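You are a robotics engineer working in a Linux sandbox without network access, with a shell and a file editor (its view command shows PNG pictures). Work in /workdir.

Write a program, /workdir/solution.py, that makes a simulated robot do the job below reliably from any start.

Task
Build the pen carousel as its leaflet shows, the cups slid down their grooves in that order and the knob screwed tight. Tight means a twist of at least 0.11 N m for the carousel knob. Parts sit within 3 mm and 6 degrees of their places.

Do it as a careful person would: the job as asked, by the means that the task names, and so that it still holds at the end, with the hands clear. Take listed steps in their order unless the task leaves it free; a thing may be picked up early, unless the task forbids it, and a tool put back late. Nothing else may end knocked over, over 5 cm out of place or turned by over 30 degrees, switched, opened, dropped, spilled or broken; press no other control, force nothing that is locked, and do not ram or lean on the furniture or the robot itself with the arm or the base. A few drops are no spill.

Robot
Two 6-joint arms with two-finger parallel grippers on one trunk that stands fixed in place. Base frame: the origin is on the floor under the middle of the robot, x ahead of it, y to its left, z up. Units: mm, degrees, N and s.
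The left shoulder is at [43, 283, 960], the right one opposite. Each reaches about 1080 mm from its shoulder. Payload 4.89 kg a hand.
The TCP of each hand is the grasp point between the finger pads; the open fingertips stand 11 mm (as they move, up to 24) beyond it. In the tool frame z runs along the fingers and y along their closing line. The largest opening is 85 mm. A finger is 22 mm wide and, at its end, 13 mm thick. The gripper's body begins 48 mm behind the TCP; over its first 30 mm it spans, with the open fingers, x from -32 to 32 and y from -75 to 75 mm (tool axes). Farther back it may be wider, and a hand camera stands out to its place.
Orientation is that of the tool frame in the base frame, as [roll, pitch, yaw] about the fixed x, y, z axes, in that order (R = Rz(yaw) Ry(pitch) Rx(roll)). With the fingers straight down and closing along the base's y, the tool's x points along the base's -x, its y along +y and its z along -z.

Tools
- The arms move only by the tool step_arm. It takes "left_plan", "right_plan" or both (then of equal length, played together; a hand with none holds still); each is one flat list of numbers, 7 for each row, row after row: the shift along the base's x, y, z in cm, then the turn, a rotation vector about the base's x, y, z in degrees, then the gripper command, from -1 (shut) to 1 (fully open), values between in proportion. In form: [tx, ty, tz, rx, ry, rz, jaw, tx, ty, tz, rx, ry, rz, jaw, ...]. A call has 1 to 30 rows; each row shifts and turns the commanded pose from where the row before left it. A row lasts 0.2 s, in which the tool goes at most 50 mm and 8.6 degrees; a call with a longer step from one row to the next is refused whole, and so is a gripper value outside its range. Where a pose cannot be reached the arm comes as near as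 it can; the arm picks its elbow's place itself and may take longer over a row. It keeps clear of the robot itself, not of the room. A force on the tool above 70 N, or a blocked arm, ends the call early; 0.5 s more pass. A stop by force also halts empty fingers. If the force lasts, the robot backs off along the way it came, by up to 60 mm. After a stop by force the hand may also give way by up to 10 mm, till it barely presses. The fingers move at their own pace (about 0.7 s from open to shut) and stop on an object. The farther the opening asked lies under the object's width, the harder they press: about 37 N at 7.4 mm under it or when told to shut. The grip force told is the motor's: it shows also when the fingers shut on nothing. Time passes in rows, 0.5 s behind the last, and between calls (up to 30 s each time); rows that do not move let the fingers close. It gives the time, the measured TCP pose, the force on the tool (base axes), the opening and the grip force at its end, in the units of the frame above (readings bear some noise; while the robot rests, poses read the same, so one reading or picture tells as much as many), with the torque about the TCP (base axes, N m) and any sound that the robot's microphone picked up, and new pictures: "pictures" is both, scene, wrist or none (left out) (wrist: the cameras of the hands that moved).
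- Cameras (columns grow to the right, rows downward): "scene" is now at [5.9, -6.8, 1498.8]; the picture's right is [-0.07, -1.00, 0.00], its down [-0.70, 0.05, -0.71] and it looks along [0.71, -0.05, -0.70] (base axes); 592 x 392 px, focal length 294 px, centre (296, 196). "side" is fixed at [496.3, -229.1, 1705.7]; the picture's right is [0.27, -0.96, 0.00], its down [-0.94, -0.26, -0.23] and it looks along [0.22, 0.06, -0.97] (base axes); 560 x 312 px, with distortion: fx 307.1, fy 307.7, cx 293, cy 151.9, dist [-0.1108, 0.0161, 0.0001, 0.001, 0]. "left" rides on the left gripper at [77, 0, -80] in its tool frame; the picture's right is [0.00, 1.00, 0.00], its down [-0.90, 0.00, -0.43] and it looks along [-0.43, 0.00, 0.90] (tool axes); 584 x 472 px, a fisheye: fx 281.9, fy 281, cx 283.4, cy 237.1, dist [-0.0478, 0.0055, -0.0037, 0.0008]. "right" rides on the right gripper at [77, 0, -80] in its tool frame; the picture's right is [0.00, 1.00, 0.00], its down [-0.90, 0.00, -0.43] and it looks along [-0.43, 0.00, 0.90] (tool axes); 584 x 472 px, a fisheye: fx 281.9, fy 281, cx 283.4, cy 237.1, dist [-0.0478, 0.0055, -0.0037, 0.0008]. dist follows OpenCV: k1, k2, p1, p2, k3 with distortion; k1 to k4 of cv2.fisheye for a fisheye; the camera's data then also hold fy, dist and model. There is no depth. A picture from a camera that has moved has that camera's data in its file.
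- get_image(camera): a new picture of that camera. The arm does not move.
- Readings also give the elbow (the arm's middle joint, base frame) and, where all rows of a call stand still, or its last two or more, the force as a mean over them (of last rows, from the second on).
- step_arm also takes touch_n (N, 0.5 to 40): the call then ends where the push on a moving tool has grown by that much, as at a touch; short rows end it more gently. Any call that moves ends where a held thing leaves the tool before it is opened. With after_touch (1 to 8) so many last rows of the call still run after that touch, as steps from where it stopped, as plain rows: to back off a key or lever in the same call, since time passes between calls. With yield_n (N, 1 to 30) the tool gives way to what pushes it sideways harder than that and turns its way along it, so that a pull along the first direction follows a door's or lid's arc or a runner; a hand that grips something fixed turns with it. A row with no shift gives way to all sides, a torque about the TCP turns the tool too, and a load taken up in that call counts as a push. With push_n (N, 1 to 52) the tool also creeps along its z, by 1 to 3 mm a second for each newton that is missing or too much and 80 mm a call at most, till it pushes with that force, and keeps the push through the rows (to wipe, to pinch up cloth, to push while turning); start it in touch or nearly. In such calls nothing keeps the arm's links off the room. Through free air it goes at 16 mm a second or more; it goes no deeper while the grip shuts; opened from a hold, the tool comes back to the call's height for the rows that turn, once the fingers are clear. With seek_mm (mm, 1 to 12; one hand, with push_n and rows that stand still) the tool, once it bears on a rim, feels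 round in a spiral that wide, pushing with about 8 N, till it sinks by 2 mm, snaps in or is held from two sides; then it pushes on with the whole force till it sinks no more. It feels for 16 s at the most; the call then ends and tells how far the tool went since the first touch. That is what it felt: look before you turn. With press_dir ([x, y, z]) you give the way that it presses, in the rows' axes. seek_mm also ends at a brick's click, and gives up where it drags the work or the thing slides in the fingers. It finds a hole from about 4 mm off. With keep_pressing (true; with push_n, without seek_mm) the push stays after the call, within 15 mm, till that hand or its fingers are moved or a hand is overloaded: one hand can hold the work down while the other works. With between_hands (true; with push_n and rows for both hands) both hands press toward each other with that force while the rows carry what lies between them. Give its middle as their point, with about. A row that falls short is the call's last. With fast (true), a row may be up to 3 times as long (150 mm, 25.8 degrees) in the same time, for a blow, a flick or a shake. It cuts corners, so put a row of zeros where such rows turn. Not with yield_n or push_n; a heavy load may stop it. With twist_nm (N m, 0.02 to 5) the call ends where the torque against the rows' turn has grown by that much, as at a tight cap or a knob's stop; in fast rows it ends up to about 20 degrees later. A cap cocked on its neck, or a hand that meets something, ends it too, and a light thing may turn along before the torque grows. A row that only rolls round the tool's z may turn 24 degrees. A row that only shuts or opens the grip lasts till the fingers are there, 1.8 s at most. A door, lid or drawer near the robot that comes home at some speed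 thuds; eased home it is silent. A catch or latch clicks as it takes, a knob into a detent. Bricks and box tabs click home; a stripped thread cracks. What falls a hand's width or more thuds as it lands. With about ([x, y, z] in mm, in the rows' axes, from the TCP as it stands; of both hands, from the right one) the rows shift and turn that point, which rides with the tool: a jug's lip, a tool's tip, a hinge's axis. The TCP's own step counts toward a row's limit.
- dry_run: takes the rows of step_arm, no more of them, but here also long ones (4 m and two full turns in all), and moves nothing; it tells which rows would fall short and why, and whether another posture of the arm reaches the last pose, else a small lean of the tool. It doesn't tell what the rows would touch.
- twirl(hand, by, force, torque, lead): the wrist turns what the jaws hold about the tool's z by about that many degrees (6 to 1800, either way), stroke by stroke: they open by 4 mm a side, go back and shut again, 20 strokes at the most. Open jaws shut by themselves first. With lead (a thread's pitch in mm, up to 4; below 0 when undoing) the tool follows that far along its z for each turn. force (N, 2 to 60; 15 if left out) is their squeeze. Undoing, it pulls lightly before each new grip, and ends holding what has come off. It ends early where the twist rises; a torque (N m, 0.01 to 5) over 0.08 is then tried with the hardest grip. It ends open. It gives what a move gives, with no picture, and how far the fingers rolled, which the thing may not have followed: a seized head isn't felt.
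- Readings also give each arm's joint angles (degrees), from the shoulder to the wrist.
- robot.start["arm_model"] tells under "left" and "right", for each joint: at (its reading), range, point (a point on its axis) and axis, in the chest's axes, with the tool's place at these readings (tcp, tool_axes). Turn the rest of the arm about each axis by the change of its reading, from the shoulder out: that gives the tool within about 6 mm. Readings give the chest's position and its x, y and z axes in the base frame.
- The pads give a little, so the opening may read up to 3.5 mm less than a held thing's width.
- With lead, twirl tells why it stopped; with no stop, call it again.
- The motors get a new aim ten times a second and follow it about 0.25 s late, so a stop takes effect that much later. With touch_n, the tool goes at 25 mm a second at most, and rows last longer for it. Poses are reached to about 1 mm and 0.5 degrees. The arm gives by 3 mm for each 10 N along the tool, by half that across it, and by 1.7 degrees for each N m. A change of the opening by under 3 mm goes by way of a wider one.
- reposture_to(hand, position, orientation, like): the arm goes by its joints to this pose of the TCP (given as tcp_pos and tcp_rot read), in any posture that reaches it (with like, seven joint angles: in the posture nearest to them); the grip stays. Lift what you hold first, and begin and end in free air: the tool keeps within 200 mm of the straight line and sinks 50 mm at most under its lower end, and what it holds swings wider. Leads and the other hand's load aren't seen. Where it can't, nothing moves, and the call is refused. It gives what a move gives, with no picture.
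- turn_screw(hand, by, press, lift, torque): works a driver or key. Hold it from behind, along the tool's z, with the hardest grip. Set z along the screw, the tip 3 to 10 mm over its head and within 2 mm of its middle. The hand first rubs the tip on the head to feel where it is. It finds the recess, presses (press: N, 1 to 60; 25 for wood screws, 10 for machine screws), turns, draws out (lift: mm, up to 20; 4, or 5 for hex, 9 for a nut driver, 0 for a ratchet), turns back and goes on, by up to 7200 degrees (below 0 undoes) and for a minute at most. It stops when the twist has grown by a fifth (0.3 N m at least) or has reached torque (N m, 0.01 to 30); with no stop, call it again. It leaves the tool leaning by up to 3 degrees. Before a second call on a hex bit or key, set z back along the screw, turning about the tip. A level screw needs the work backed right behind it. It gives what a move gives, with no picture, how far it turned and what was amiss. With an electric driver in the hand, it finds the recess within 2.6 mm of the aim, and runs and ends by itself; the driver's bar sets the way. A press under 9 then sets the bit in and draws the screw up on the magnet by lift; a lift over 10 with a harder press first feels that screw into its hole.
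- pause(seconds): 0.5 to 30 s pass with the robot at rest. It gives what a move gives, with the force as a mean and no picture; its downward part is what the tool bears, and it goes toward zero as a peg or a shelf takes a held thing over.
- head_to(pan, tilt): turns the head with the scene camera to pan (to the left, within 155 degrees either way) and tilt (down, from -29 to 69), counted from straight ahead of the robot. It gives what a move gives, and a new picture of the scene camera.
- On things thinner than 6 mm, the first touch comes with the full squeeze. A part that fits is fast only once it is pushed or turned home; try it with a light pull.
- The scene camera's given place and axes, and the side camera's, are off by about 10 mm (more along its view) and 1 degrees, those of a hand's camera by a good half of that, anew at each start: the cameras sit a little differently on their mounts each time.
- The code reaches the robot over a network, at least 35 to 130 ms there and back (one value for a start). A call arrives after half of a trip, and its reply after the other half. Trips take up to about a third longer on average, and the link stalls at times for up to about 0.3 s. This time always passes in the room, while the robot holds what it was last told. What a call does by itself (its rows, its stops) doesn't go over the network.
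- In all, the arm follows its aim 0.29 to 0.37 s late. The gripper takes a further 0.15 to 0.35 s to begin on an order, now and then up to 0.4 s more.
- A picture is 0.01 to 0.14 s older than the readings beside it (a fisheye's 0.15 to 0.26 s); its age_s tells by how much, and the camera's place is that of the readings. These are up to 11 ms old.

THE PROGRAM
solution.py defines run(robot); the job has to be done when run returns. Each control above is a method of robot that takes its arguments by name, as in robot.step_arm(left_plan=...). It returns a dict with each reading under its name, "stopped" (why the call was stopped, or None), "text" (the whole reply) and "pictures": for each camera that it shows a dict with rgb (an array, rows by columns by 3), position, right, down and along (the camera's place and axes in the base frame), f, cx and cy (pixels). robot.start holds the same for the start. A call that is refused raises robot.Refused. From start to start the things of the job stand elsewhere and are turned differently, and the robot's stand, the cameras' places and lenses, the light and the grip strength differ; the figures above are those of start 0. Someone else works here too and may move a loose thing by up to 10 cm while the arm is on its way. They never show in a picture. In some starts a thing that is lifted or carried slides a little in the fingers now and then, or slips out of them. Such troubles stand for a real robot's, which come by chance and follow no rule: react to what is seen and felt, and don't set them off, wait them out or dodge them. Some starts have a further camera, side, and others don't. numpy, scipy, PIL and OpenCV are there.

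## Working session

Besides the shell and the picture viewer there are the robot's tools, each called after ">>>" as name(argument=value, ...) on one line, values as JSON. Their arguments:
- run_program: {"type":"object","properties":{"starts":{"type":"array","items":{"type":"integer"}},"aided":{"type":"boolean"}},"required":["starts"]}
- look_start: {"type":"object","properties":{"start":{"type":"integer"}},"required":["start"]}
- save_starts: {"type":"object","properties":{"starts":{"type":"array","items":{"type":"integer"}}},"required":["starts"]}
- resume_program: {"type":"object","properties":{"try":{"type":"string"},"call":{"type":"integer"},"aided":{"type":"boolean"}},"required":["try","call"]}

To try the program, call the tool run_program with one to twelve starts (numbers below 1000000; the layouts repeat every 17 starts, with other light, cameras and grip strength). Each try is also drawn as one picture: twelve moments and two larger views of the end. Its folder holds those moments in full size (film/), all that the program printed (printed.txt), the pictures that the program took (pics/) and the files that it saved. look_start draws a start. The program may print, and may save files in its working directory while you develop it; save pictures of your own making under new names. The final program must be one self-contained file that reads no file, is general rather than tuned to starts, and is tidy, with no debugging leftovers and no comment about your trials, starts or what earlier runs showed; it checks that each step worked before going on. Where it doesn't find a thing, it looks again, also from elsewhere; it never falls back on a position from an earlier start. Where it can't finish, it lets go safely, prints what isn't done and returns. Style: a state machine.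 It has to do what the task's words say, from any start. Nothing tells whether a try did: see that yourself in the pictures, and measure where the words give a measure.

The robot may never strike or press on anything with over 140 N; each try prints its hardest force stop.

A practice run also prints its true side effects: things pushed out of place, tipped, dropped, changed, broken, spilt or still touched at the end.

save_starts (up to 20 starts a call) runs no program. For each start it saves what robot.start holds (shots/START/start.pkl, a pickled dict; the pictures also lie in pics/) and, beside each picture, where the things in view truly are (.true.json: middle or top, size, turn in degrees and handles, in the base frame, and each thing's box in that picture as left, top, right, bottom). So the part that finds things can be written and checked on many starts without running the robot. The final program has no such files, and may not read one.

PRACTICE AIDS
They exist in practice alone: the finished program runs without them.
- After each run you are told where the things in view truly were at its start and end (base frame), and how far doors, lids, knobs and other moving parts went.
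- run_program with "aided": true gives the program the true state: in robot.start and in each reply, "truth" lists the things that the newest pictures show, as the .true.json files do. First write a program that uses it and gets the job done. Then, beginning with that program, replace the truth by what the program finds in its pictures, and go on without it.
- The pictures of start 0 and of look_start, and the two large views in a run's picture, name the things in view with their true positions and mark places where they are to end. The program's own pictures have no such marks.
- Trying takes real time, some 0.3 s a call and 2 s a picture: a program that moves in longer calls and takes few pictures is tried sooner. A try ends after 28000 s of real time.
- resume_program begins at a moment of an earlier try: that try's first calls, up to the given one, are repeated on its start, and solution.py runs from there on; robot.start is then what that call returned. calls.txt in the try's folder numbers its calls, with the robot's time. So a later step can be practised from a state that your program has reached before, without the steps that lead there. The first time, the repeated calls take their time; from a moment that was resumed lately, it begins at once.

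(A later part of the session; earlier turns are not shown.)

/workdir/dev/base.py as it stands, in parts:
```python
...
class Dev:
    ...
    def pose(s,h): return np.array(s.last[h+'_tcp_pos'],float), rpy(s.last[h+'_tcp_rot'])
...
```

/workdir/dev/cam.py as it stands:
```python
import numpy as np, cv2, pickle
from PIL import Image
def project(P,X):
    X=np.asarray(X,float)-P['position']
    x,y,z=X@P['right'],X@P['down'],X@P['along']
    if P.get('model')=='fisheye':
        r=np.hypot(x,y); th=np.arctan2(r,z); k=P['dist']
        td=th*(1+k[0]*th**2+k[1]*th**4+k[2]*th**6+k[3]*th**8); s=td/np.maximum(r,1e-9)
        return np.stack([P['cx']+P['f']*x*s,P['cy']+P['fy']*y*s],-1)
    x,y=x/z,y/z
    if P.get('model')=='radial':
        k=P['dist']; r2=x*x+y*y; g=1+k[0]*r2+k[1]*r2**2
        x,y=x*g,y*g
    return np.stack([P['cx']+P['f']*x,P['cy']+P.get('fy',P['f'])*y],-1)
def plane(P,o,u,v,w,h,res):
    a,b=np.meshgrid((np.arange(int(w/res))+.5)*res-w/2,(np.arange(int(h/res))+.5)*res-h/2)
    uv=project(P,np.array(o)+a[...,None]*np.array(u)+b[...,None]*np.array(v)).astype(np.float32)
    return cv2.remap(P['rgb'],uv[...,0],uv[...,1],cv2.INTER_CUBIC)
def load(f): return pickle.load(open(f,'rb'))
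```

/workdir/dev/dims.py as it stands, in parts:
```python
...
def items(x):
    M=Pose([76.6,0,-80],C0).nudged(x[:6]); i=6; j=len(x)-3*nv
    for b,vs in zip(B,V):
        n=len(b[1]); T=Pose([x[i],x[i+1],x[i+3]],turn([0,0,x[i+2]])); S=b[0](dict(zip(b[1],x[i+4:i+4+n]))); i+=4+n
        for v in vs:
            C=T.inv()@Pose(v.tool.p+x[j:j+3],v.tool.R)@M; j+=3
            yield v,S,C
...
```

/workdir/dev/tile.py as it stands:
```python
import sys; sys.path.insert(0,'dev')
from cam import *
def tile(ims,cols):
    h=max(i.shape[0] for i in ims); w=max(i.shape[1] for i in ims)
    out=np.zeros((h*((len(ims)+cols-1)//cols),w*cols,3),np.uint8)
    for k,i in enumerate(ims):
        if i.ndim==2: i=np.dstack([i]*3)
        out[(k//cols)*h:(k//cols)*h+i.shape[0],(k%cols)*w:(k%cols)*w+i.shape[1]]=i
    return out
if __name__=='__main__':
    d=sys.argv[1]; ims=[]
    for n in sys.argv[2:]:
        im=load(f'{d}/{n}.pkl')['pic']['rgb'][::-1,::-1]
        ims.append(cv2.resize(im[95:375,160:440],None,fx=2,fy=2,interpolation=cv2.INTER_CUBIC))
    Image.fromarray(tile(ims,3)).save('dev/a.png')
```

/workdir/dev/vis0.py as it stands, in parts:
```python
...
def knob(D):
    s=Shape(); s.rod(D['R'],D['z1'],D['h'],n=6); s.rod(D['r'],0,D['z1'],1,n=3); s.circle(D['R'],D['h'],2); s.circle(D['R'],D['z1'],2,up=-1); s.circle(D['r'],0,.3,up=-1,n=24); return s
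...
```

```bash
cd /workdir && cat > dev/leaf.py <<'E'
import sys; sys.path.insert(0,'dev')
from tile import *
ims=[]
for s in range(17):
    S=pickle.load(open(f'shots/{s}/start.pkl','rb'))
    P=S['pictures']['scene']
    im=plane(P,[1120,-80,850],[0,-1,0],[0,0,-1],800,330,1.7)
    ims.append(im)
Image.fromarray(tile(ims,3)).save('dev/a.png')
E
python dev/leaf.py; ls runs/004_start0 runs/005_start0
```

```text
runs/004_start0:
c0.pkl
c1.pkl
c2.pkl
c3.pkl
c4.pkl
c5.pkl
calls.txt
f0.pkl
f1.pkl
f2.pkl
film
film.png
k0.pkl
k1.pkl
pics
printed.txt
r0.pkl
r1.pkl
solution.py
t0.pkl
t1.pkl
t2.pkl
t3.pkl
t4.pkl
t5.pkl
t6.pkl

runs/005_start0:
b0.pkl
b1.pkl
b2.pkl
c0.pkl
c1.pkl
c2.pkl
c3.pkl
c4.pkl
calls.txt
f3.pkl
f4.pkl
f5.pkl
film
film.png
g0.pkl
g1.pkl
g2.pkl
g3.pkl
g4.pkl
j20.pkl
j50.pkl
k2.pkl
pics
printed.txt
solution.py
x.pkl
```

View /workdir/dev/a.png

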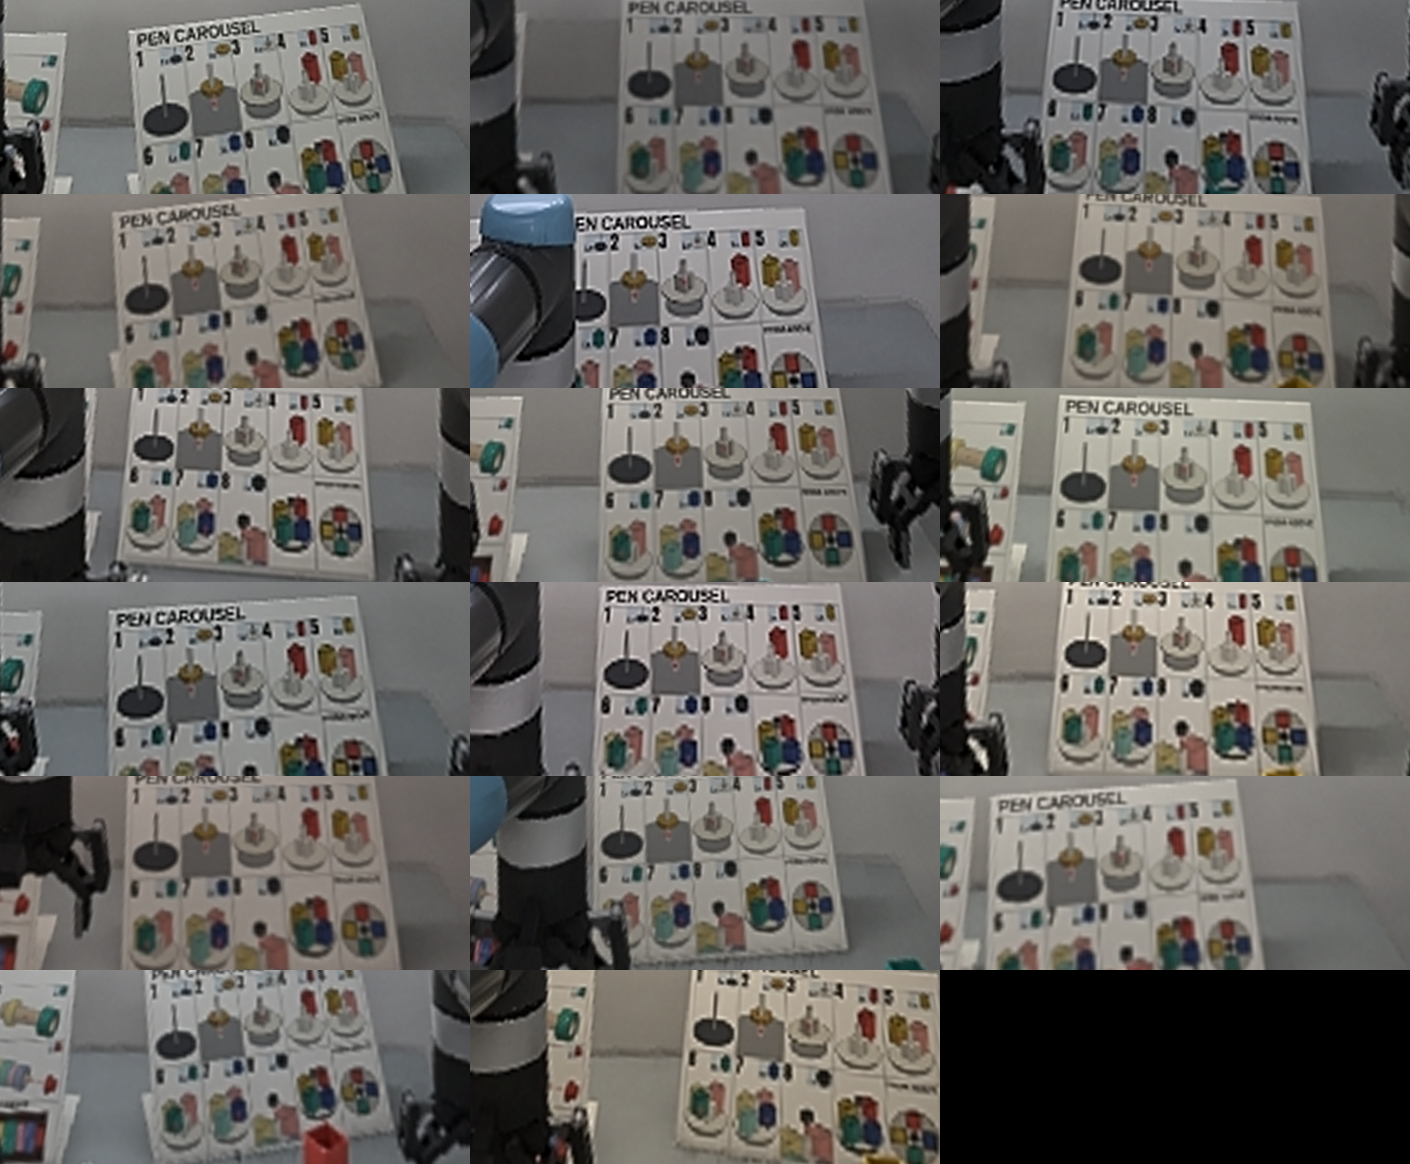

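```bash
cd /workdir && ls runs/0*/*.pkl | grep -v -e 004_ -e 005_ | tr '\n' ' '; cat > dev/sh.py <<'E'
import sys; sys.path.insert(0,'dev')
from tile import *
ims=[load(f)['pic']['rgb'][::-1,::-1] for f in sys.argv[1:]]
Image.fromarray(tile(ims,3)).save('dev/a.png')
E
python dev/sh.py runs/005_start0/f3.pkl runs/005_start0/c1.pkl $(ls runs/0*/r_held.pkl | tail -1) $(ls runs/0*/t_held.pkl | tail -1) runs/014_start0/red_above.pkl $(ls runs/0*/k_above.pkl | tail -1)
```

```text
runs/003_start0/v00.pkl runs/003_start0/v01.pkl runs/003_start0/v02.pkl runs/003_start0/v03.pkl runs/003_start0/v04.pkl runs/003_start0/v05.pkl runs/003_start0/v06.pkl runs/006_start0/q00.pkl runs/006_start0/q01.pkl runs/006_start0/q02.pkl runs/006_start0/q03.pkl runs/006_start0/q04.pkl runs/006_start0/q05.pkl runs/006_start0/q06.pkl runs/006_start0/q07.pkl runs/006_start0/q08.pkl runs/006_start0/q09.pkl runs/006_start0/q10.pkl runs/006_start0/q11.pkl runs/006_start0/q12.pkl runs/006_start0/q13.pkl runs/006_start0/q14.pkl runs/006_start0/q15.pkl runs/006_start0/q16.pkl runs/006_start0/q17.pkl runs/006_start0/q18.pkl runs/006_start0/q19.pkl runs/007_start0/r_above.pkl runs/007_start0/r_done.pkl runs/007_start0/r_held.pkl runs/007_start0/r_on.pkl runs/007_start0/r_pre.pkl runs/007_start0/t_above.pkl runs/007_start0/t_held.pkl runs/009_start0/r_above.pkl runs/009_start0/r_done.pkl runs/009_start0/r_held.pkl runs/009_start0/r_on.pkl runs/009_start0/t_above.pkl runs/009_start0/t_held.pkl runs/010_start0/red_above.pkl runs/011_start0/k_above.pkl runs/011_start0/k_on.pkl runs/011_start0/yel_above.pkl runs/013_start0/red_above.pkl runs/013_start1/red_above.pkl runs/014_start0/end.pkl runs/014_start0/red_above.pkl 
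```

View /workdir/dev/a.png

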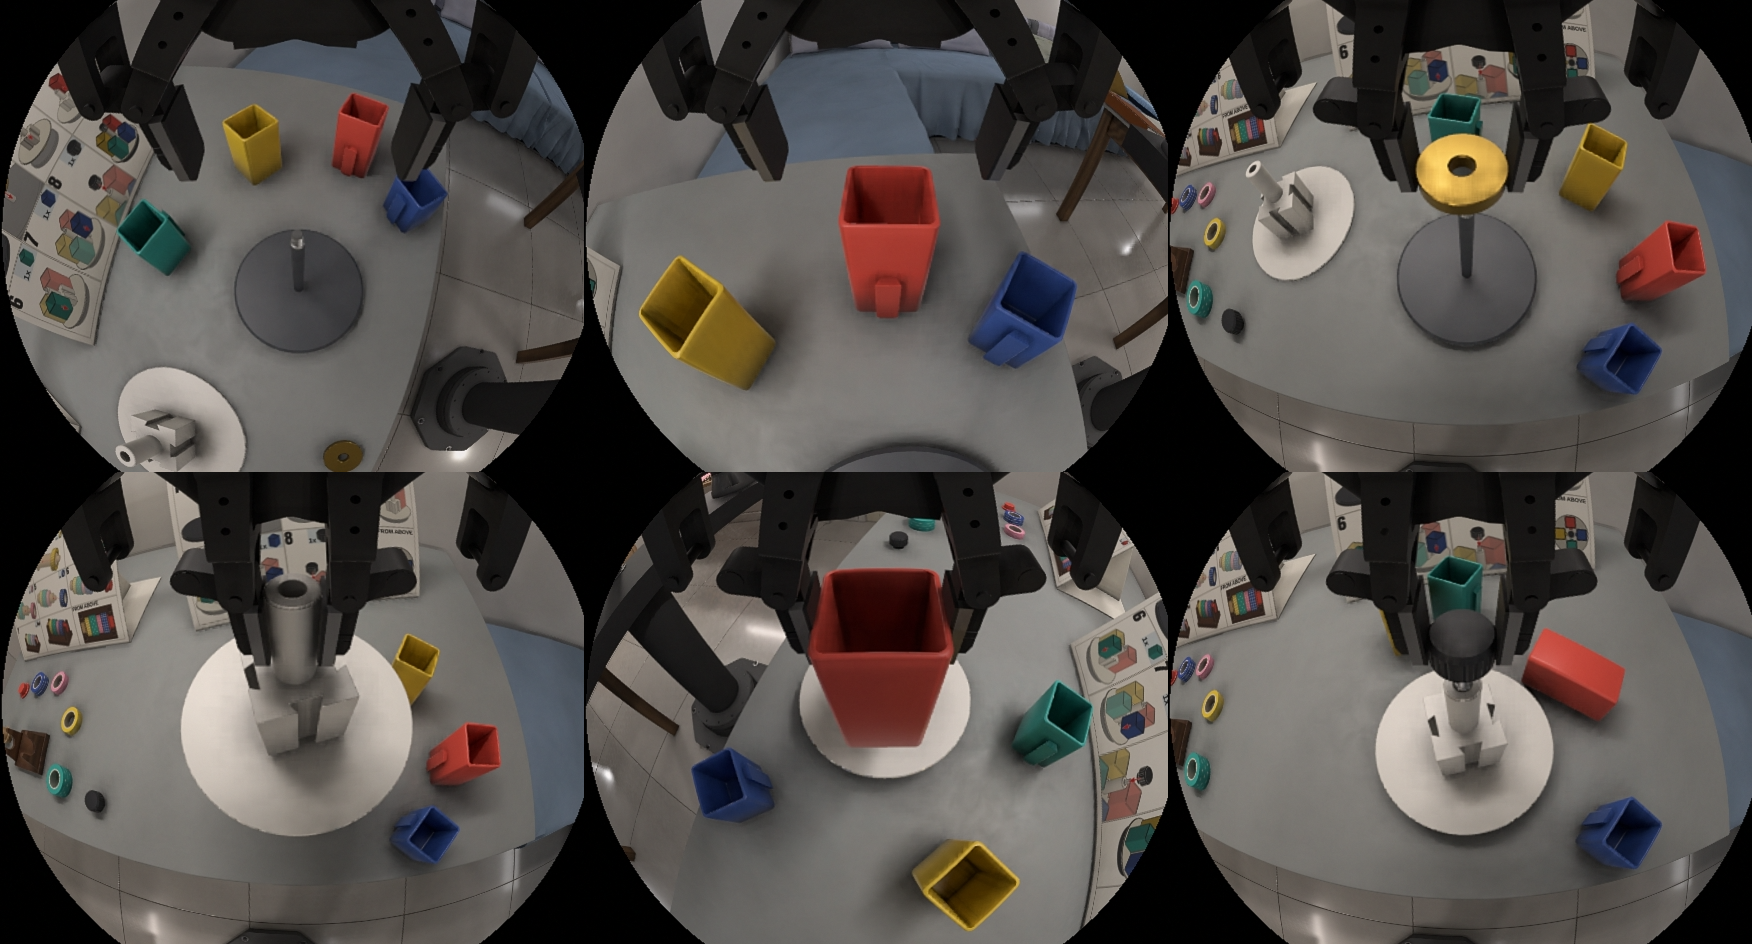

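```bash
cd /workdir && cat runs/*/printed.txt | grep -o -E "(stopped|heard|ended|out of reach)[^|]*" | sed -E 's/[-0-9.]+/N/g' | sort | uniq -c | sort -rn | head -30; echo; grep -h -i -E "twirl|twist|rolled" runs/*/printed.txt | head -8; cat runs/*/printed.txt | grep -E "^(left|right) t" | sed -E 's/.* w [0-9.]+ [0-9.]+//' | sed -E 's/[-0-9.]+/N/g' | sort | uniq -c; tail -5 runs/011_start0/calls.txt | cut -c1-300
```

```text
      7 stopped in row N (left hand): the force on the tool changed by as much as was asked; the commanded pose now lies on the row's line, as far along as the tool got
      5 stopped in row N (right hand): the force on the tool changed by as much as was asked; the commanded pose now lies on the row's line, as far along as the tool got
      3 stopped in row N (left hand): the held thing left the tool; the commanded pose is now the measured one
      2 stopped in row N (right hand): it sank and bears again, or is held from two sides; the commanded pose is now the measured one
      1 stopped: the twist at the wrist rose to the torque asked for
      1 stopped in row N (le now (array([N, N, N]), N)
      1 stopped in row N (le now (array([N,  N,  N]), N)
      1 out of reach, approached as far as the arm can: row N (row N: joint N at its end (N is at the shoulder); short by N mm and N degrees) 
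      1 heard: thud

     | fingers rolled: 1080.0 | strokes: 7
     | fingers rolled: 900.0 | strokes: 6
     | fingers rolled: 306.0 | strokes: 4 | stopped: the twist at the wrist rose to the torque asked for
    127  
      2  stopped in row N (left hand): the held thing left the tool; the commanded pose is now the measured one
193 209.2 s step_arm
194 209.3 s get_image
195 212.1 s step_arm
196 212.1 s get_image
197 212.2 s get_image
```

```bash
cd /workdir && cat > dev/lay2.py <<'E'
import pickle, json, glob, numpy as np
for s in range(17):
    T={}
    for f in glob.glob(f'shots/{s}/pics/*.true.json'):
        J=json.load(open(f))
        J=J if isinstance(J,list) else J.get('things',J)
        for t in J: T[t['name']]=t
    job=[t for n,t in T.items() if any(k in n for k in ('cup','foot','bearing','knob','turn'))]
    oth=[t for t in T.values() if t not in job]
    if s==0: print(job[0]); print(job[2]); print(job[3])
    print(s,' '.join(f"{t['name'][:12]}({t['centre'][0]:.0f},{t['centre'][1]:.0f} d{min(np.hypot(*(np.array(t['centre'])-j['centre'])[:2]) for j in job):.0f})" for t in oth))
E
python dev/lay2.py
```

```text
{'name': 'carousel foot', 'centre': [734.0, -96.0, 805.0], 'size': [138.0, 138.0, 151.0], 'yaw': -98.0, 'tilt': 0, 'foot_top_z': [730.0, 881.0], 'box': [65, 206, 148, 302]}
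{'name': 'carousel turntable', 'centre': [804.0, 122.0, 786.0], 'size': [165.0, 165.0, 112.0], 'yaw': -73.0, 'tilt': 0, 'foot_top_z': [730.0, 842.0], 'box': [183, 238, 279, 334]}
{'name': 'red pen cup', 'centre': [725.0, -292.0, 780.0], 'size': [56.0, 50.0, 100.0], 'yaw': -96.0, 'tilt': 0, 'foot_top_z': [730.0, 830.0], 'box': [13, 227, 59, 277]}
0 teal washi t(670,300 d102) yellow washi(780,305 d165) tape stand(710,430 d238) pink washi t(860,390 d274)
1 teal washi t(670,300 d144) yellow washi(780,305 d143) tape stand(710,430 d272) pink washi t(860,390 d220)
2 teal washi t(670,300 d223) yellow washi(780,305 d174)
3 teal washi t(670,300 d206) yellow washi(780,305 d170) tape stand(710,430 d306)
4 teal washi t(670,300 d193) yellow washi(780,305 d182) tape stand(710,430 d308)
5 teal washi t(670,300 d112) yellow washi(780,305 d184) tape stand(710,430 d242)
6 teal washi t(770,250 d135)
7 teal washi t(670,300 d92) yellow washi(780,305 d163) tape stand(710,430 d228) pink washi t(860,390 d255)
8 teal washi t(670,250 d203) yellow washi(780,255 d139) tape stand(710,380 d282) pink washi t(860,340 d211) tape spindle(730,520 d405) blue washi t(860,425 d296)
9 teal washi t(670,300 d89) yellow washi(780,305 d149) tape stand(710,430 d224) pink washi t(860,390 d249) blue washi t(860,475 d328) tape spindle(730,570 d365) tape stand l(1039,430 d370)
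10 teal washi t(670,300 d83) yellow washi(780,305 d162) tape stand(710,430 d219)
11 teal washi t(670,300 d121) yellow washi(780,305 d157) tape stand(710,430 d255) pink washi t(860,390 d243)
12 teal washi t(670,300 d247) yellow washi(780,305 d193) tape stand(710,430 d335)
13 teal washi t(720,300 d173)
14 teal washi t(670,300 d96) yellow washi(780,305 d153) tape stand(710,430 d230)
15 teal washi t(770,300 d192) tape stand(810,430 d297) yellow washi(880,305 d158) tape spindle(830,570 d428) pink washi t(960,390 d247)
16 teal washi t(720,200 d89) tape stand(760,330 d225) yellow washi(830,205 d139)
```

```bash
mkdir -p /workdir/src && cd /workdir && cat > src/a_geometry.py <<'E'
"""Builds the pen carousel: ring, turntable, the four cups in the leaflet's order, then the knob.

The parts are found and measured by fitting their outlines to the pictures of the hand cameras,
whose mounts are calibrated on the way. A state machine looks, picks the next step from what it
sees, does it with guarded moves and looks again. Units: mm, degrees, N; base frame.
"""
import itertools
from dataclasses import dataclass, field
from functools import cached_property, lru_cache

import cv2
import numpy as np
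from scipy import ndimage
from scipy.spatial import ConvexHull
from scipy.spatial.transform import Rotation

# ------------------------------------------------------------------ geometry

UP = np.array([0.0, 0.0, 1.0])


def unit(vectors):
    vectors = np.asarray(vectors, float)
    return vectors / np.maximum(np.linalg.norm(vectors, axis=-1, keepdims=True), 1e-9)


def turn(vector):
    return Rotation.from_rotvec(vector, degrees=True).as_matrix()


def spin(angle):
    return turn([0, 0, angle])


def turn_vector(matrix):
    return Rotation.from_matrix(matrix).as_rotvec(degrees=True)


def wrap(angle):
    return (angle + 180) % 360 - 180


def direction(vector):
    return np.degrees(np.arctan2(vector[1], vector[0]))


def circle_points(count):
    angles = np.arange(count) * 2 * np.pi / count
    return np.stack([np.cos(angles), np.sin(angles), np.zeros(count)], 1)


def grid(*axes):
    return np.stack(np.meshgrid(*axes, indexing="ij"), -1).reshape(-1, len(axes))


class Pose:
    def __init__(self, p=(0, 0, 0), R=np.eye(3)):
        self.p, self.R = np.array(p, float), np.array(R, float)

    def __matmul__(self, other):
        return Pose(self.world(other.p), self.R @ other.R)

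    def inverse(self):
        return Pose(-self.p @ self.R, self.R.T)

    def world(self, points):
        return np.asarray(points) @ self.R.T + self.p

    def local(self, points):
        return (np.asarray(points) - self.p) @ self.R

    def shifted(self, shift):
        return Pose(self.p + shift, self.R)

    def nudged(self, step):
        """Shifted by step[:3] and turned about its own origin by step[3:]."""
        return Pose(self.p + step[:3], turn(step[3:]) @ self.R)

    def step_from(self, other):
        return np.r_[self.p - other.p, turn_vector(self.R @ other.R.T)]

    @property
    def tilt(self):
        return np.degrees(np.arccos(np.clip(self.R[2, 2], -1, 1)))


class Solid:
    """The convex hull of some corners, with points along its edges."""

    def __init__(self, corners, colour=None):
        self.corners, self.colour = np.asarray(corners, float), colour
        hull = ConvexHull(self.corners)
        self.planes = np.unique(hull.equations.round(4), axis=0)
        self.triangles = self.corners[hull.simplices]
        points = [self.corners]
        for face, others in enumerate(hull.neighbors):
            for k, other in enumerate(others):
                if other > face and hull.equations[face, :3] @ hull.equations[other, :3] < 0.999:
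                    a, b = np.delete(self.triangles[face], k, 0)
                    points.append(np.linspace(a, b, int(np.linalg.norm(b - a) / 10) + 2)[1:-1])
        self.skin = np.vstack(points)


def box(xs, ys, zs, colour=None):
    return Solid(grid(xs, ys, zs), colour)


def drum(radius, bottom, top, colour=None):
    rim = radius * circle_points(16 if radius > 25 else 8)
    return Solid(np.vstack([rim + bottom * UP, rim + top * UP]), colour)


def edge_rows(centres, tangents, radius, facing, spread):
    """Samples of a rounded edge. It shows where a line of sight grazes it within spread of
    the way it is facing; with no spread it is a crease, which shows from all sides."""
    def column(value, width):
        return np.broadcast_to(value, (len(centres), width))
    limit = -2 if spread is None else np.cos(np.radians(spread))
    return np.vstack([
        np.hstack([centres, column(side * tangents, 3), column(radius, 1), column(facing, 3), column(limit, 1)])
        for side in ((1,) if spread is None else (1, -1))])


def straight_edge(a, b, radius=0.0, facing=UP, spread=None):
    a, b = np.array(a, float), np.array(b, float)
    centres = np.linspace(a, b, int(np.linalg.norm(b - a) / 3) + 2)
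    return edge_rows(centres, unit(b - a), radius, unit(facing), spread)


def rod_edge(radius, bottom, top):
    return straight_edge(bottom * UP, top * UP, radius, spread=180)


def rim_edge(radius, height, fillet, outward=1, upward=1, spread=45):
    radial = circle_points(int(16 + radius))
    centres = radial * (radius - outward * fillet) + UP * (height - upward * fillet)
    return edge_rows(centres, np.cross(UP, radial), fillet, unit(outward * radial + upward * UP), spread)


class Shape:
    """Solids, which hide things and must be kept clear of, and the edges that show in pictures."""

    def __init__(self, solids, edges=()):
        self.solids = list(solids)
        self.edges = np.vstack([np.zeros((0, 11)), *edges])

    def __add__(self, other):
        return Shape(self.solids + other.solids, [self.edges, other.edges])

    def placed(self, pose):
        edges = self.edges.copy()
        edges[:, :3] = pose.world(edges[:, :3])
        edges[:, 3:6] = edges[:, 3:6] @ pose.R.T
        edges[:, 7:10] = edges[:, 7:10] @ pose.R.T
        return Shape([Solid(pose.world(s.corners), s.colour) for s in self.solids], [edges])

    @cached_property
    def planes(self):
        most = max(len(s.planes) for s in self.solids)
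        return np.array([s.planes[np.arange(most) % len(s.planes)] for s in self.solids], np.float32)

    @cached_property
    def skin(self):
        return np.vstack([s.skin for s in self.solids])

    @cached_property
    def middle(self):
        return (self.skin.min(0) + self.skin.max(0)) / 2

    @cached_property
    def radius(self):
        return np.linalg.norm(self.skin - self.middle, axis=1).max()

    @cached_property
    def faces(self):
        """Points spread evenly over the surface, and the colour of each."""
        triangles = np.vstack([s.triangles for s in self.solids])
        colours = np.array([s.colour for s in self.solids for _ in s.triangles])
        sides = triangles[:, 1:] - triangles[:, :1]
        areas = np.linalg.norm(np.cross(sides[:, 0], sides[:, 1]), axis=1)
        chance = np.random.default_rng(0)
        chosen = chance.choice(len(areas), 150, p=areas / areas.sum())
        points = np.einsum("nk,nkd->nd", chance.dirichlet([1, 1, 1], len(chosen)), triangles[chosen])
        return points, colours[chosen]

    def heights(self, points):
        return (self.planes[..., :3] @ np.asarray(points, np.float32).T) + self.planes[..., 3:]

    def distance(self, points):
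        return self.heights(points).max(1).min(0)

    def hides(self, points, eye, skin=0.9):
        """Which points a solid hides from the eye; its outer skin counts as clear."""
        near, far = self.heights(points) + skin, self.heights([eye]) + skin
        crossing = near / np.where(np.abs(near - far) < 1e-6, -1e-6, near - far)
        enter = np.where(near > far + 1e-6, crossing, 0).max(1)
        leave = np.where(near > far + 1e-6, 1, crossing).min(1)
        return (np.maximum(enter, 0) < np.minimum(leave, 1)).any(0)

    def outline(self, eye):
        """The points of the edges that show from the eye, and their tangents."""
        centres, tangents, radii, facing, limits = np.split(self.edges, [3, 6, 7, 10], 1)
        rays = centres - eye
        rays -= (rays * tangents).sum(1, keepdims=True) * tangents
        lean = np.minimum(radii / np.maximum(np.linalg.norm(rays, axis=1, keepdims=True), 1e-6), 0.9)
        normals = np.cross(tangents, unit(rays)) * np.sqrt(1 - lean ** 2) - unit(rays) * lean
        shown = (normals * facing).sum(1) >= limits[:, 0]
        points, tangents = (centres + radii * normals)[shown], tangents[shown]
        free = ~self.hides(points, eye)
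        return points[free], tangents[free]


@dataclass(eq=False)
class Body:
    shape: Shape
    pose: Pose

    @property
    def middle(self):
        return self.pose.world(self.shape.middle)

    @property
    def skin(self):
        return self.pose.world(self.shape.skin)

    def at(self, pose):
        return Body(self.shape, pose)

    def distance(self, points):
        """The least distance to any of the points; distances over 40 count as 40."""
        points = points[np.linalg.norm(points - self.middle, axis=1) < self.shape.radius + 40]
        return min(40, self.shape.distance(self.pose.local(points)).min()) if len(points) else 40

    def gap(self, other):
        if np.linalg.norm(self.middle - other.middle) > self.shape.radius + other.shape.radius + 40:
            return 40
        return min(self.distance(other.skin), other.distance(self.skin))

    def hides(self, points, eye, skin=0.9):
        return self.shape.hides(self.pose.local(points), self.pose.local(eye), skin)


E
cat > src/b_shapes.py <<'E'
# ------------------------------------------------------------------ the kit and the gripper
# Each part's origin lies in the middle of its underside.

FOOT_RADIUS, FOOT_TOP, POST_TOP = 70.0, 16.0, 151.0
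RING_RADIUS, RING_HEIGHT = 20.6, 9.0
PLATE_RADIUS, PLATE_TOP, HUB_HALF, HUB_TOP, SLEEVE_RADIUS, SLEEVE_TOP = 84.0, 4.5, 25.5, 60.0, 10.8, 112.0
CUP_HALF, TONGUE_OUT, TONGUE_HALF, TONGUE_TOP, CUP_ORBIT = 25.0, 31.2, 7.85, 52.0, 51.0
KNOB_RADIUS, KNOB_HEIGHT, KNOB_SEAT, THREAD_PITCH = 15.7, 25.5, 138.0, 1.25
CUP_HEIGHTS = {"red": 100.0, "yellow": 88.0, "teal": 76.0, "blue": 64.0}   # counter-clockwise from above
QUARTERS = [spin(90 * k) for k in range(4)]


def foot_shape():
    return Shape(
        [drum(FOOT_RADIUS, 0, FOOT_TOP, "grey"), drum(5, FOOT_TOP, POST_TOP, "grey")],
        [rim_edge(FOOT_RADIUS, 13.5, 1), rim_edge(FOOT_RADIUS, 0, 1, upward=-1),
         rod_edge(5, FOOT_TOP + 10, 137), rod_edge(4, 141, POST_TOP - 2), rim_edge(4, POST_TOP, 0.8)])


def ring_shape():
    return Shape(
        [drum(RING_RADIUS, 0, RING_HEIGHT, "brass")],
        [rim_edge(RING_RADIUS, RING_HEIGHT, 0.5), rim_edge(RING_RADIUS, 0, 0.5, upward=-1),
         rim_edge(5.3, RING_HEIGHT, 0.5, outward=-1, spread=None)])


def turntable_shape():
    a = HUB_HALF
    edges = [rim_edge(PLATE_RADIUS, PLATE_TOP, 0.5), rim_edge(PLATE_RADIUS, 0, 0.5, upward=-1),
             rod_edge(SLEEVE_RADIUS, HUB_TOP + 3, SLEEVE_TOP - 3), rim_edge(SLEEVE_RADIUS, SLEEVE_TOP, 1),
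             rim_edge(5.2, SLEEVE_TOP, 0.3, outward=-1)]
    for Q in QUARTERS:
        edges += [straight_edge(Q @ [a, a, 7], Q @ [a, a, HUB_TOP - 2], 0, Q @ [1, 1, 0], 45),
                  straight_edge(Q @ [a - 6, -5, HUB_TOP], Q @ [a - 6, 5, HUB_TOP])]
        for side in (1, -1):
            edges += [straight_edge(Q @ [a, side * 9, HUB_TOP], Q @ [a, side * (a - 2), HUB_TOP]),
                      straight_edge(Q @ [a, side * 5.6, 8], Q @ [a, side * 5.6, HUB_TOP - 3])]
    return Shape([drum(PLATE_RADIUS, 0, PLATE_TOP, "white"), box([-a, a], [-a, a], [0, HUB_TOP], "white"),
                  drum(SLEEVE_RADIUS, HUB_TOP, SLEEVE_TOP, "white")], edges)


def cup_shape(colour):
    """A cup without its tongue: it looks the same from its four sides."""
    top, a, corner, fillet, wall = CUP_HEIGHTS[colour], CUP_HALF, 4.5, 0.8, 2.8
    b, outer, inner = a - corner, a - fillet, a - wall + fillet
    edges = []
    for Q in QUARTERS:
        edges.append(straight_edge(Q @ [b, b, 4], Q @ [b, b, top - 4], corner, Q @ [1, 1, 0], 45))
        for x, z, facing in ((outer, top - fillet, [1, 0, 1]), (inner, top - fillet, [-1, 0, 1]),
                             (outer, fillet, [1, 0, -1])):
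            edges.append(straight_edge(Q @ [x, 1 - b, z], Q @ [x, b - 1, z], fillet, Q @ facing, 45))
    corners = [Q @ [a, side * (a - 3), z] for Q in QUARTERS for side in (1, -1) for z in (0, top)]
    return Shape([Solid(corners, colour)], edges)


def tongue_shape(colour):
    """The dovetail on a cup's -x side."""
    x, y = -TONGUE_OUT, TONGUE_HALF
    return Shape([box([x, -CUP_HALF], [-y, y], [0, TONGUE_TOP], colour)],
                 [straight_edge([x, side * y, 8], [x, side * y, TONGUE_TOP - 2]) for side in (1, -1)]
                 + [straight_edge([x, 2 - y, TONGUE_TOP], [x, y - 2, TONGUE_TOP])])


def knob_shape():
    return Shape(
        [drum(KNOB_RADIUS, 7, KNOB_HEIGHT, "black"), drum(10, 0, 7, "black")],
        [rod_edge(KNOB_RADIUS, 9, KNOB_HEIGHT - 2), rod_edge(10, 1, 6), rim_edge(KNOB_RADIUS, KNOB_HEIGHT, 2),
         rim_edge(KNOB_RADIUS, 7, 2, upward=-1), rim_edge(10, 0, 0.3, upward=-1)])


def fingertip(opening):
    """How far the fingertips stand beyond the TCP; they swing out as the gripper shuts."""
    return np.sqrt(57.15 ** 2 - (opening / 2 - 5.1) ** 2) - 32.2


@lru_cache(maxsize=None)
def gripper_shape(opening):
    """Fingers, linkage, body and camera in the tool frame."""
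    tip, inner = fingertip(opening), opening / 2
    solids = [box([-32, 32], [-42, 42], [-80, -48]), drum(40, -190, -80),
              box([-62, -30], [-25, 25], [-105, -68]), box([30, 92], [-16, 16], [-105, -66])]
    for side in (1, -1):
        solids.append(box([-11, 11], [side * inner, side * (inner + 13)], [tip - 38, tip]))
        profile = [(inner, tip - 38), (inner + 14, tip - 32), (inner + 34, tip - 44), (72, -62), (72, -95), (10, -62)]
        solids.append(Solid([(x, side * y, z) for x in (-18, 18) for y, z in profile]))
    return Shape(solids)


E
python - <<'E'
import numpy as np
exec(open('/workdir/src/a_geometry.py').read()+open('/workdir/src/b_shapes.py').read())
for w in (0,20,41,66,85): print(w, fingertip(w), 11+np.sqrt(57.15**2-(37.4-(85-w)/2)**2)-43.2)
import time
for f in (foot_shape,ring_shape,turntable_shape,knob_shape,lambda:cup_shape('red')+tongue_shape('red'),lambda:gripper_shape(50)):
    t=time.time(); s=f(); print(len(s.skin),s.planes.shape,len(s.edges),time.time()-t)
E
```

```text
0 24.72198608622155 24.72198608622155
20 24.739551280283195 24.739551280283195
41 22.836010938293846 22.836010938293853
66 17.676973645160146 17.676973645160146
85 11.012989945154217 11.012989945154217
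232 (2, 18, 4) 470 0.012897968292236328
32 (1, 10, 4) 165 0.004634380340576172
256 (3, 18, 4) 892 0.019529104232788086
56 (2, 10, 4) 194 0.008727550506591797
160 (2, 10, 4) 653 0.011278390884399414
632 (8, 18, 4) 0 0.022230863571166992
```

```bash
cd /workdir && df -h . | tail -1; ls runs/014_start0/pics | head -8; cat runs/014_start0/pics/$(ls runs/014_start0/pics | head -1); head -12 runs/014_start0/calls.txt; du -sh runs; python - <<'E'
import pickle,numpy as np,glob
from PIL import Image
D=pickle.load(open('/workdir/runs/014_start0/red_above.pkl','rb'))
print({k:v for k,v in D['pic'].items() if k!='rgb'})
for f in sorted(glob.glob('/workdir/runs/014_start0/pics/*.png')):
    a=np.array(Image.open(f).convert('RGB'))
    if a.shape==D['pic']['rgb'].shape and (a==D['pic']['rgb']).all(): print('same',f)
print(D['last']['text'])
E
```

```text
/dev/vda        252G  1.8G   80G   3% /
000_left.json
000_left.png
000_right.json
000_right.png
000_scene.json
000_scene.png
000_side.json
000_side.png
{"position": [538.2, 217.6, 1118.4], "right": [0.003, 1.0, 0.0002], "down": [0.9028, -0.0029, 0.43], "along": [0.43, -0.001, -0.9028], "f": 281.9, "cx": 283.4, "cy": 237.1, "fy": 281.0, "dist": [-0.0478, 0.0055, -0.0037, 0.0008], "model": "fisheye", "age_s": 0.181}1 1.5 s step_arm
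2 1.6 s get_image
3 2.7 s step_arm
4 4.3 s step_arm
5 6.8 s step_arm
6 6.9 s get_image
7 7.8 s step_arm
8 8.6 s step_arm
9 10.5 s step_arm
10 12.6 s step_arm
11 12.7 s get_image
12 15.2 s step_arm
336M	runs
{'position': array([ 778.1, -216.9,  995.9]), 'right': array([-0.9418, -0.3359,  0.0078]), 'down': array([-0.2997,  0.8503,  0.4327]), 'along': array([-0.152 ,  0.4053, -0.9015]), 'f': 281.9, 'cx': 283.4, 'cy': 237.1, 'fy': 281.0, 'dist': array([-0.0478,  0.0055, -0.0037,  0.0008]), 'model': 'fisheye', 'age_s': 0.232}
same /workdir/runs/014_start0/pics/070_right.png
time: 78.1
left_tcp_pos: [600.8, 297.9, 1001.7]
left_tcp_rot: [-179.9, 0.0, -179.8]
left_wrist_force: [0.7, 0.8, -1.1]
left_moment: [-0.06, -0.03, -0.03]
left_gripper_width: 50.5
left_grip_force: 0.0
left_joint angles: [-1.3, 9.5, 0.0, 100.8, 110.2, 89.9, -1.1]
left_elbow: [128.6, 416.1, 1378.9]
right_tcp_pos: [750.8, -144.5, 915.1]
right_tcp_rot: [179.6, 0.1, -70.2]
right_wrist_force: [-0.1, 0.2, -0.6]
right_moment: [0.0, -0.03, 0.02]
right_gripper_width: 50.4
right_grip_force: 36.9
right_joint angles: [11.4, 38.6, 0.0, 71.4, 109.5, 90.0, -98.4]
right_elbow: [322.0, -361.8, 1290.2]
right joints allow a turn about the tool's z of: [270.0, -70.0]
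chest position: [0.0, 0.0, 959.9]
chest axes: [[1.0, 0.0, 0.0], [0.0, 1.0, 0.0], [0.0, 0.0, 1.0]]
head pan, tilt: [-4.3, 44.8]
```

```bash
cd /workdir && cat > src/d_arm.py <<'E'
# ------------------------------------------------------------------ the arms

FINGERS_DOWN = np.diag([-1.0, 1.0, -1.0])
WIDE_OPEN = 85
ARM_RADIUS = 62          # of the wrist's housings and the forearm
MOST_ROLL = 168          # of the last joint, either way


class Trouble(Exception):
    """A step did not go as planned."""


def tool_pose(position, heading, pitch=0.0):
    """Fingers down with the camera behind them along the heading, pitched to point ahead."""
    return Pose(position, spin(heading) @ turn([0, -pitch, 0]) @ FINGERS_DOWN)


@dataclass(eq=False)
class Mount:
    """A hand camera's pose in the tool frame, and the colour that the table has in its pictures."""
    pose: Pose
    table_colour: np.ndarray = None


class Arm:
    def __init__(self, robot, name, readings):
        self.robot, self.name, self.readings = robot, name, readings
        self.opening = WIDE_OPEN
        self.load = None     # the held part's body, in the tool frame
        model, picture = readings["arm_model"][name], readings["pictures"][name]
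        points, axes, tcp = np.array(model["point"]), np.array(model["axis"]), np.array(model["tcp"])
        self.shoulder = points[0] + readings["chest position"]
        self.length = sum(np.linalg.norm(np.cross(points[j] - points[i], axes[1])) for i, j in ((1, 3), (3, 4)))
        self.side_offset = (points[6] - points[0]) @ axes[1]
        self.wrist_length = abs((points[6] - points[5]) @ axes[5])
        self.hand_length = abs((tcp - points[5]) @ axes[6])
        axes = Rotation.from_matrix(np.transpose([picture[key] for key in ("right", "down", "along")]))
        self.mount = Mount(self.tool.inverse() @ Pose(picture["position"], axes.as_matrix()))

    @property
    def tool(self):
        angles = Rotation.from_euler("xyz", self.readings[self.name + "_tcp_rot"], degrees=True)
        return Pose(self.readings[self.name + "_tcp_pos"], angles.as_matrix())

    @property
    def width(self):
        return self.readings[self.name + "_gripper_width"]

    def posture(self, tool):
        """The reach to spare, the last joint's angle, the arm's azimuth and points in wrist and forearm."""
        along = tool.R[:, 2]
        wrist = tool.p - self.hand_length * along - self.shoulder
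        azimuth = direction(wrist) - np.degrees(np.arcsin(self.side_offset / max(np.hypot(*wrist[:2]), 200)))
        across = spin(azimuth)[:, 1]
        forward = unit(np.cross(along, across))
        bend = wrist - self.wrist_length * forward
        forearm = bend - self.side_offset * across
        roll = direction([-tool.R[:, 0] @ forward, -tool.R[:, 1] @ forward])
        points = self.shoulder + np.array([wrist, bend, forearm, 0.88 * forearm, 0.76 * forearm])
        return self.length - np.linalg.norm(forearm), roll, azimuth, points

    def spare(self, tool):
        return self.posture(tool)[0]

    def reaches(self, tool, spare=6):
        left, roll, _, _ = self.posture(tool)
        return left > spare and abs(roll) < MOST_ROLL

    def drawn_in(self, tool):
        """The pose, brought nearer to the shoulder if it is out of reach."""
        while self.spare(tool) < 6:
            tool = tool.shifted(4 * unit((self.shoulder - tool.p) * [1, 1, 0]))
        return tool

    def line(self, start, goal, stride, twist=8):
        """Poses along a straight way that turns the way round which the last joint allows."""
        def heading(tool):
            azimuth = self.posture(tool)[2]
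            return azimuth + wrap(direction(tool.R[:, 1]) - 90 - azimuth)
        swing = heading(goal) - heading(start)
        rest = turn_vector(spin(-swing) @ goal.R @ start.R.T)
        count = int(max(np.linalg.norm(goal.p - start.p) / stride, (abs(swing) + np.linalg.norm(rest)) / twist)) + 1
        return [Pose(start.p + t * (goal.p - start.p), spin(t * swing) @ turn(t * rest) @ start.R)
                for t in np.linspace(0, 1, count + 1)]

    def call(self, control, **arguments):
        reply = getattr(self.robot, control)(**arguments)
        self.readings.update(reply)
        return reply["stopped"] or ""

    def play(self, steps, **options):
        """Runs the steps as rows; tells whether a touch ended them."""
        jaw = 2 * self.opening / WIDE_OPEN - 1
        rows = [[*(step[:3] / 10), *step[3:], jaw] for step in steps]
        for first in range(0, len(rows), 30):
            plan = [float(value) for row in rows[first:first + 30] for value in row]
            stopped = self.call("step_arm", **{self.name + "_plan": plan}, **options)
            if "as much as was asked" in stopped:
                return True
            if stopped:
                raise Trouble(stopped)
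        return False

    def move(self, goal, stride=45, **options):
        poses = self.line(self.tool, goal, stride)
        return self.play([b.step_from(a) for a, b in zip(poses, poses[1:])], **options)

    def settle(self, goal):
        """Corrects the pose until it reads right to about half a millimetre sideways."""
        for _ in range(4):
            if np.linalg.norm((self.tool.p - goal.p)[:2]) < 0.55 and abs(self.tool.p[2] - goal.p[2]) < 1.5:
                break
            self.move(goal, stride=10)

    def set_opening(self, opening):
        if opening != self.opening:
            self.opening = opening
            self.play([np.zeros(6)])

    def look(self):
        self.call("pause", seconds=0.5)
        picture = self.robot.get_image(camera=self.name)["pictures"][self.name]
        return View(picture, self.tool, self.mount, self.width)

    def viewpoint(self, target, distance, heading, pitch):
        """The tool pose from which the camera sees the target clear of the fingers."""
        tool = tool_pose([0, 0, 0], heading, pitch)
        camera = tool @ self.mount.pose
        return tool.shifted(target - camera.world(distance * unit([0, 0.12, 1])))


E
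cat > src/c_vision.py <<'E'
# ------------------------------------------------------------------ pictures

class View:
    def __init__(self, picture, pose, mount, opening):
        self.picture, self.pose, self.mount, self.opening = picture, pose, mount, opening

E
cat > dev/rec.py <<'E'


# ---- development harness (not part of the final program)
import pickle, time, io, traceback
np.set_printoptions(precision=2, suppress=True, linewidth=200)
class Recorder:
    def __init__(s, robot):
        s.robot, s.start, s.Refused = robot, robot.start, robot.Refused
        s.file = open('log.pkl', 'wb'); s.truth = {}; s.n = 0; s.dump('start', {}, robot.start)
    def dump(s, name, kw, reply):
        for t in reply.get('truth') or []: s.truth[t['name']] = dict(t, n=s.n)
        r = dict(reply)
        if r.get('pictures'):
            r['pictures'] = {k: dict(p, rgb=cv2.imencode('.png', p['rgb'])[1].tobytes()) for k, p in r['pictures'].items()}
        pickle.dump((name, kw, r), s.file); s.file.flush()
    def __getattr__(s, name):
        def call(**kw):
            reply = getattr(s.robot, name)(**kw); s.n += 1; s.dump(name, kw, reply)
            if 'heard' in reply['text']: print('   #', s.n, [l for l in reply['text'].split('\n') if 'heard' in l])
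            if 'out of reach' in reply['text']: print('   #', s.n, [l for l in reply['text'].split('\n') if 'out of reach' in l])
            return reply
        return call
E
cat > dev/collect.py <<'E'
def run(robot):
    robot=Recorder(robot); rd=dict(robot.start)
    arms={n:Arm(robot,n,rd) for n in ('left','right')}
    def truth(name):
        for n,t in robot.truth.items():
            if name in n: return t
    def park(a): a.move(tool_pose([480,np.sign(a.shoulder[1])*520,1080],0))
    for n,o in (('left','right'),('right','left')):
        a=arms[n]; sg=np.sign(a.shoulder[1]); park(arms[o])
        c=np.array([780,90 if sg>0 else -200,740.])
        for d,h,p in ((480,0,0),(380,-80,5),(400,0,28),(380,80,5),(360,-sg*170,-5)):
            t=a.drawn_in(a.viewpoint(c,d,h,p)); print(n,t.p,a.posture(t)[:3]); a.move(t); a.look()
        for name in (('turnt','knob','bearing','foot') if sg>0 else ('red pen','yellow pen','teal pen','blue pen','foot')):
            T=truth(name)
            if T is None: continue
            c=np.array(T['centre']); top=T['foot_top_z'][1]
            az=direction(c-a.shoulder)
            for d,h,p in ((330,az+40,0),(300,az-60,5)):
                t=a.viewpoint(c,d,h,p); t.p[2]=max(t.p[2],925); t=a.drawn_in(t); a.move(t); a.look()
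        a.move(tool_pose([650,sg*200,1050],0))
E
cat src/a_geometry.py src/b_shapes.py src/c_vision.py src/d_arm.py dev/rec.py dev/collect.py > solution.py
```

```text
(no output)
```

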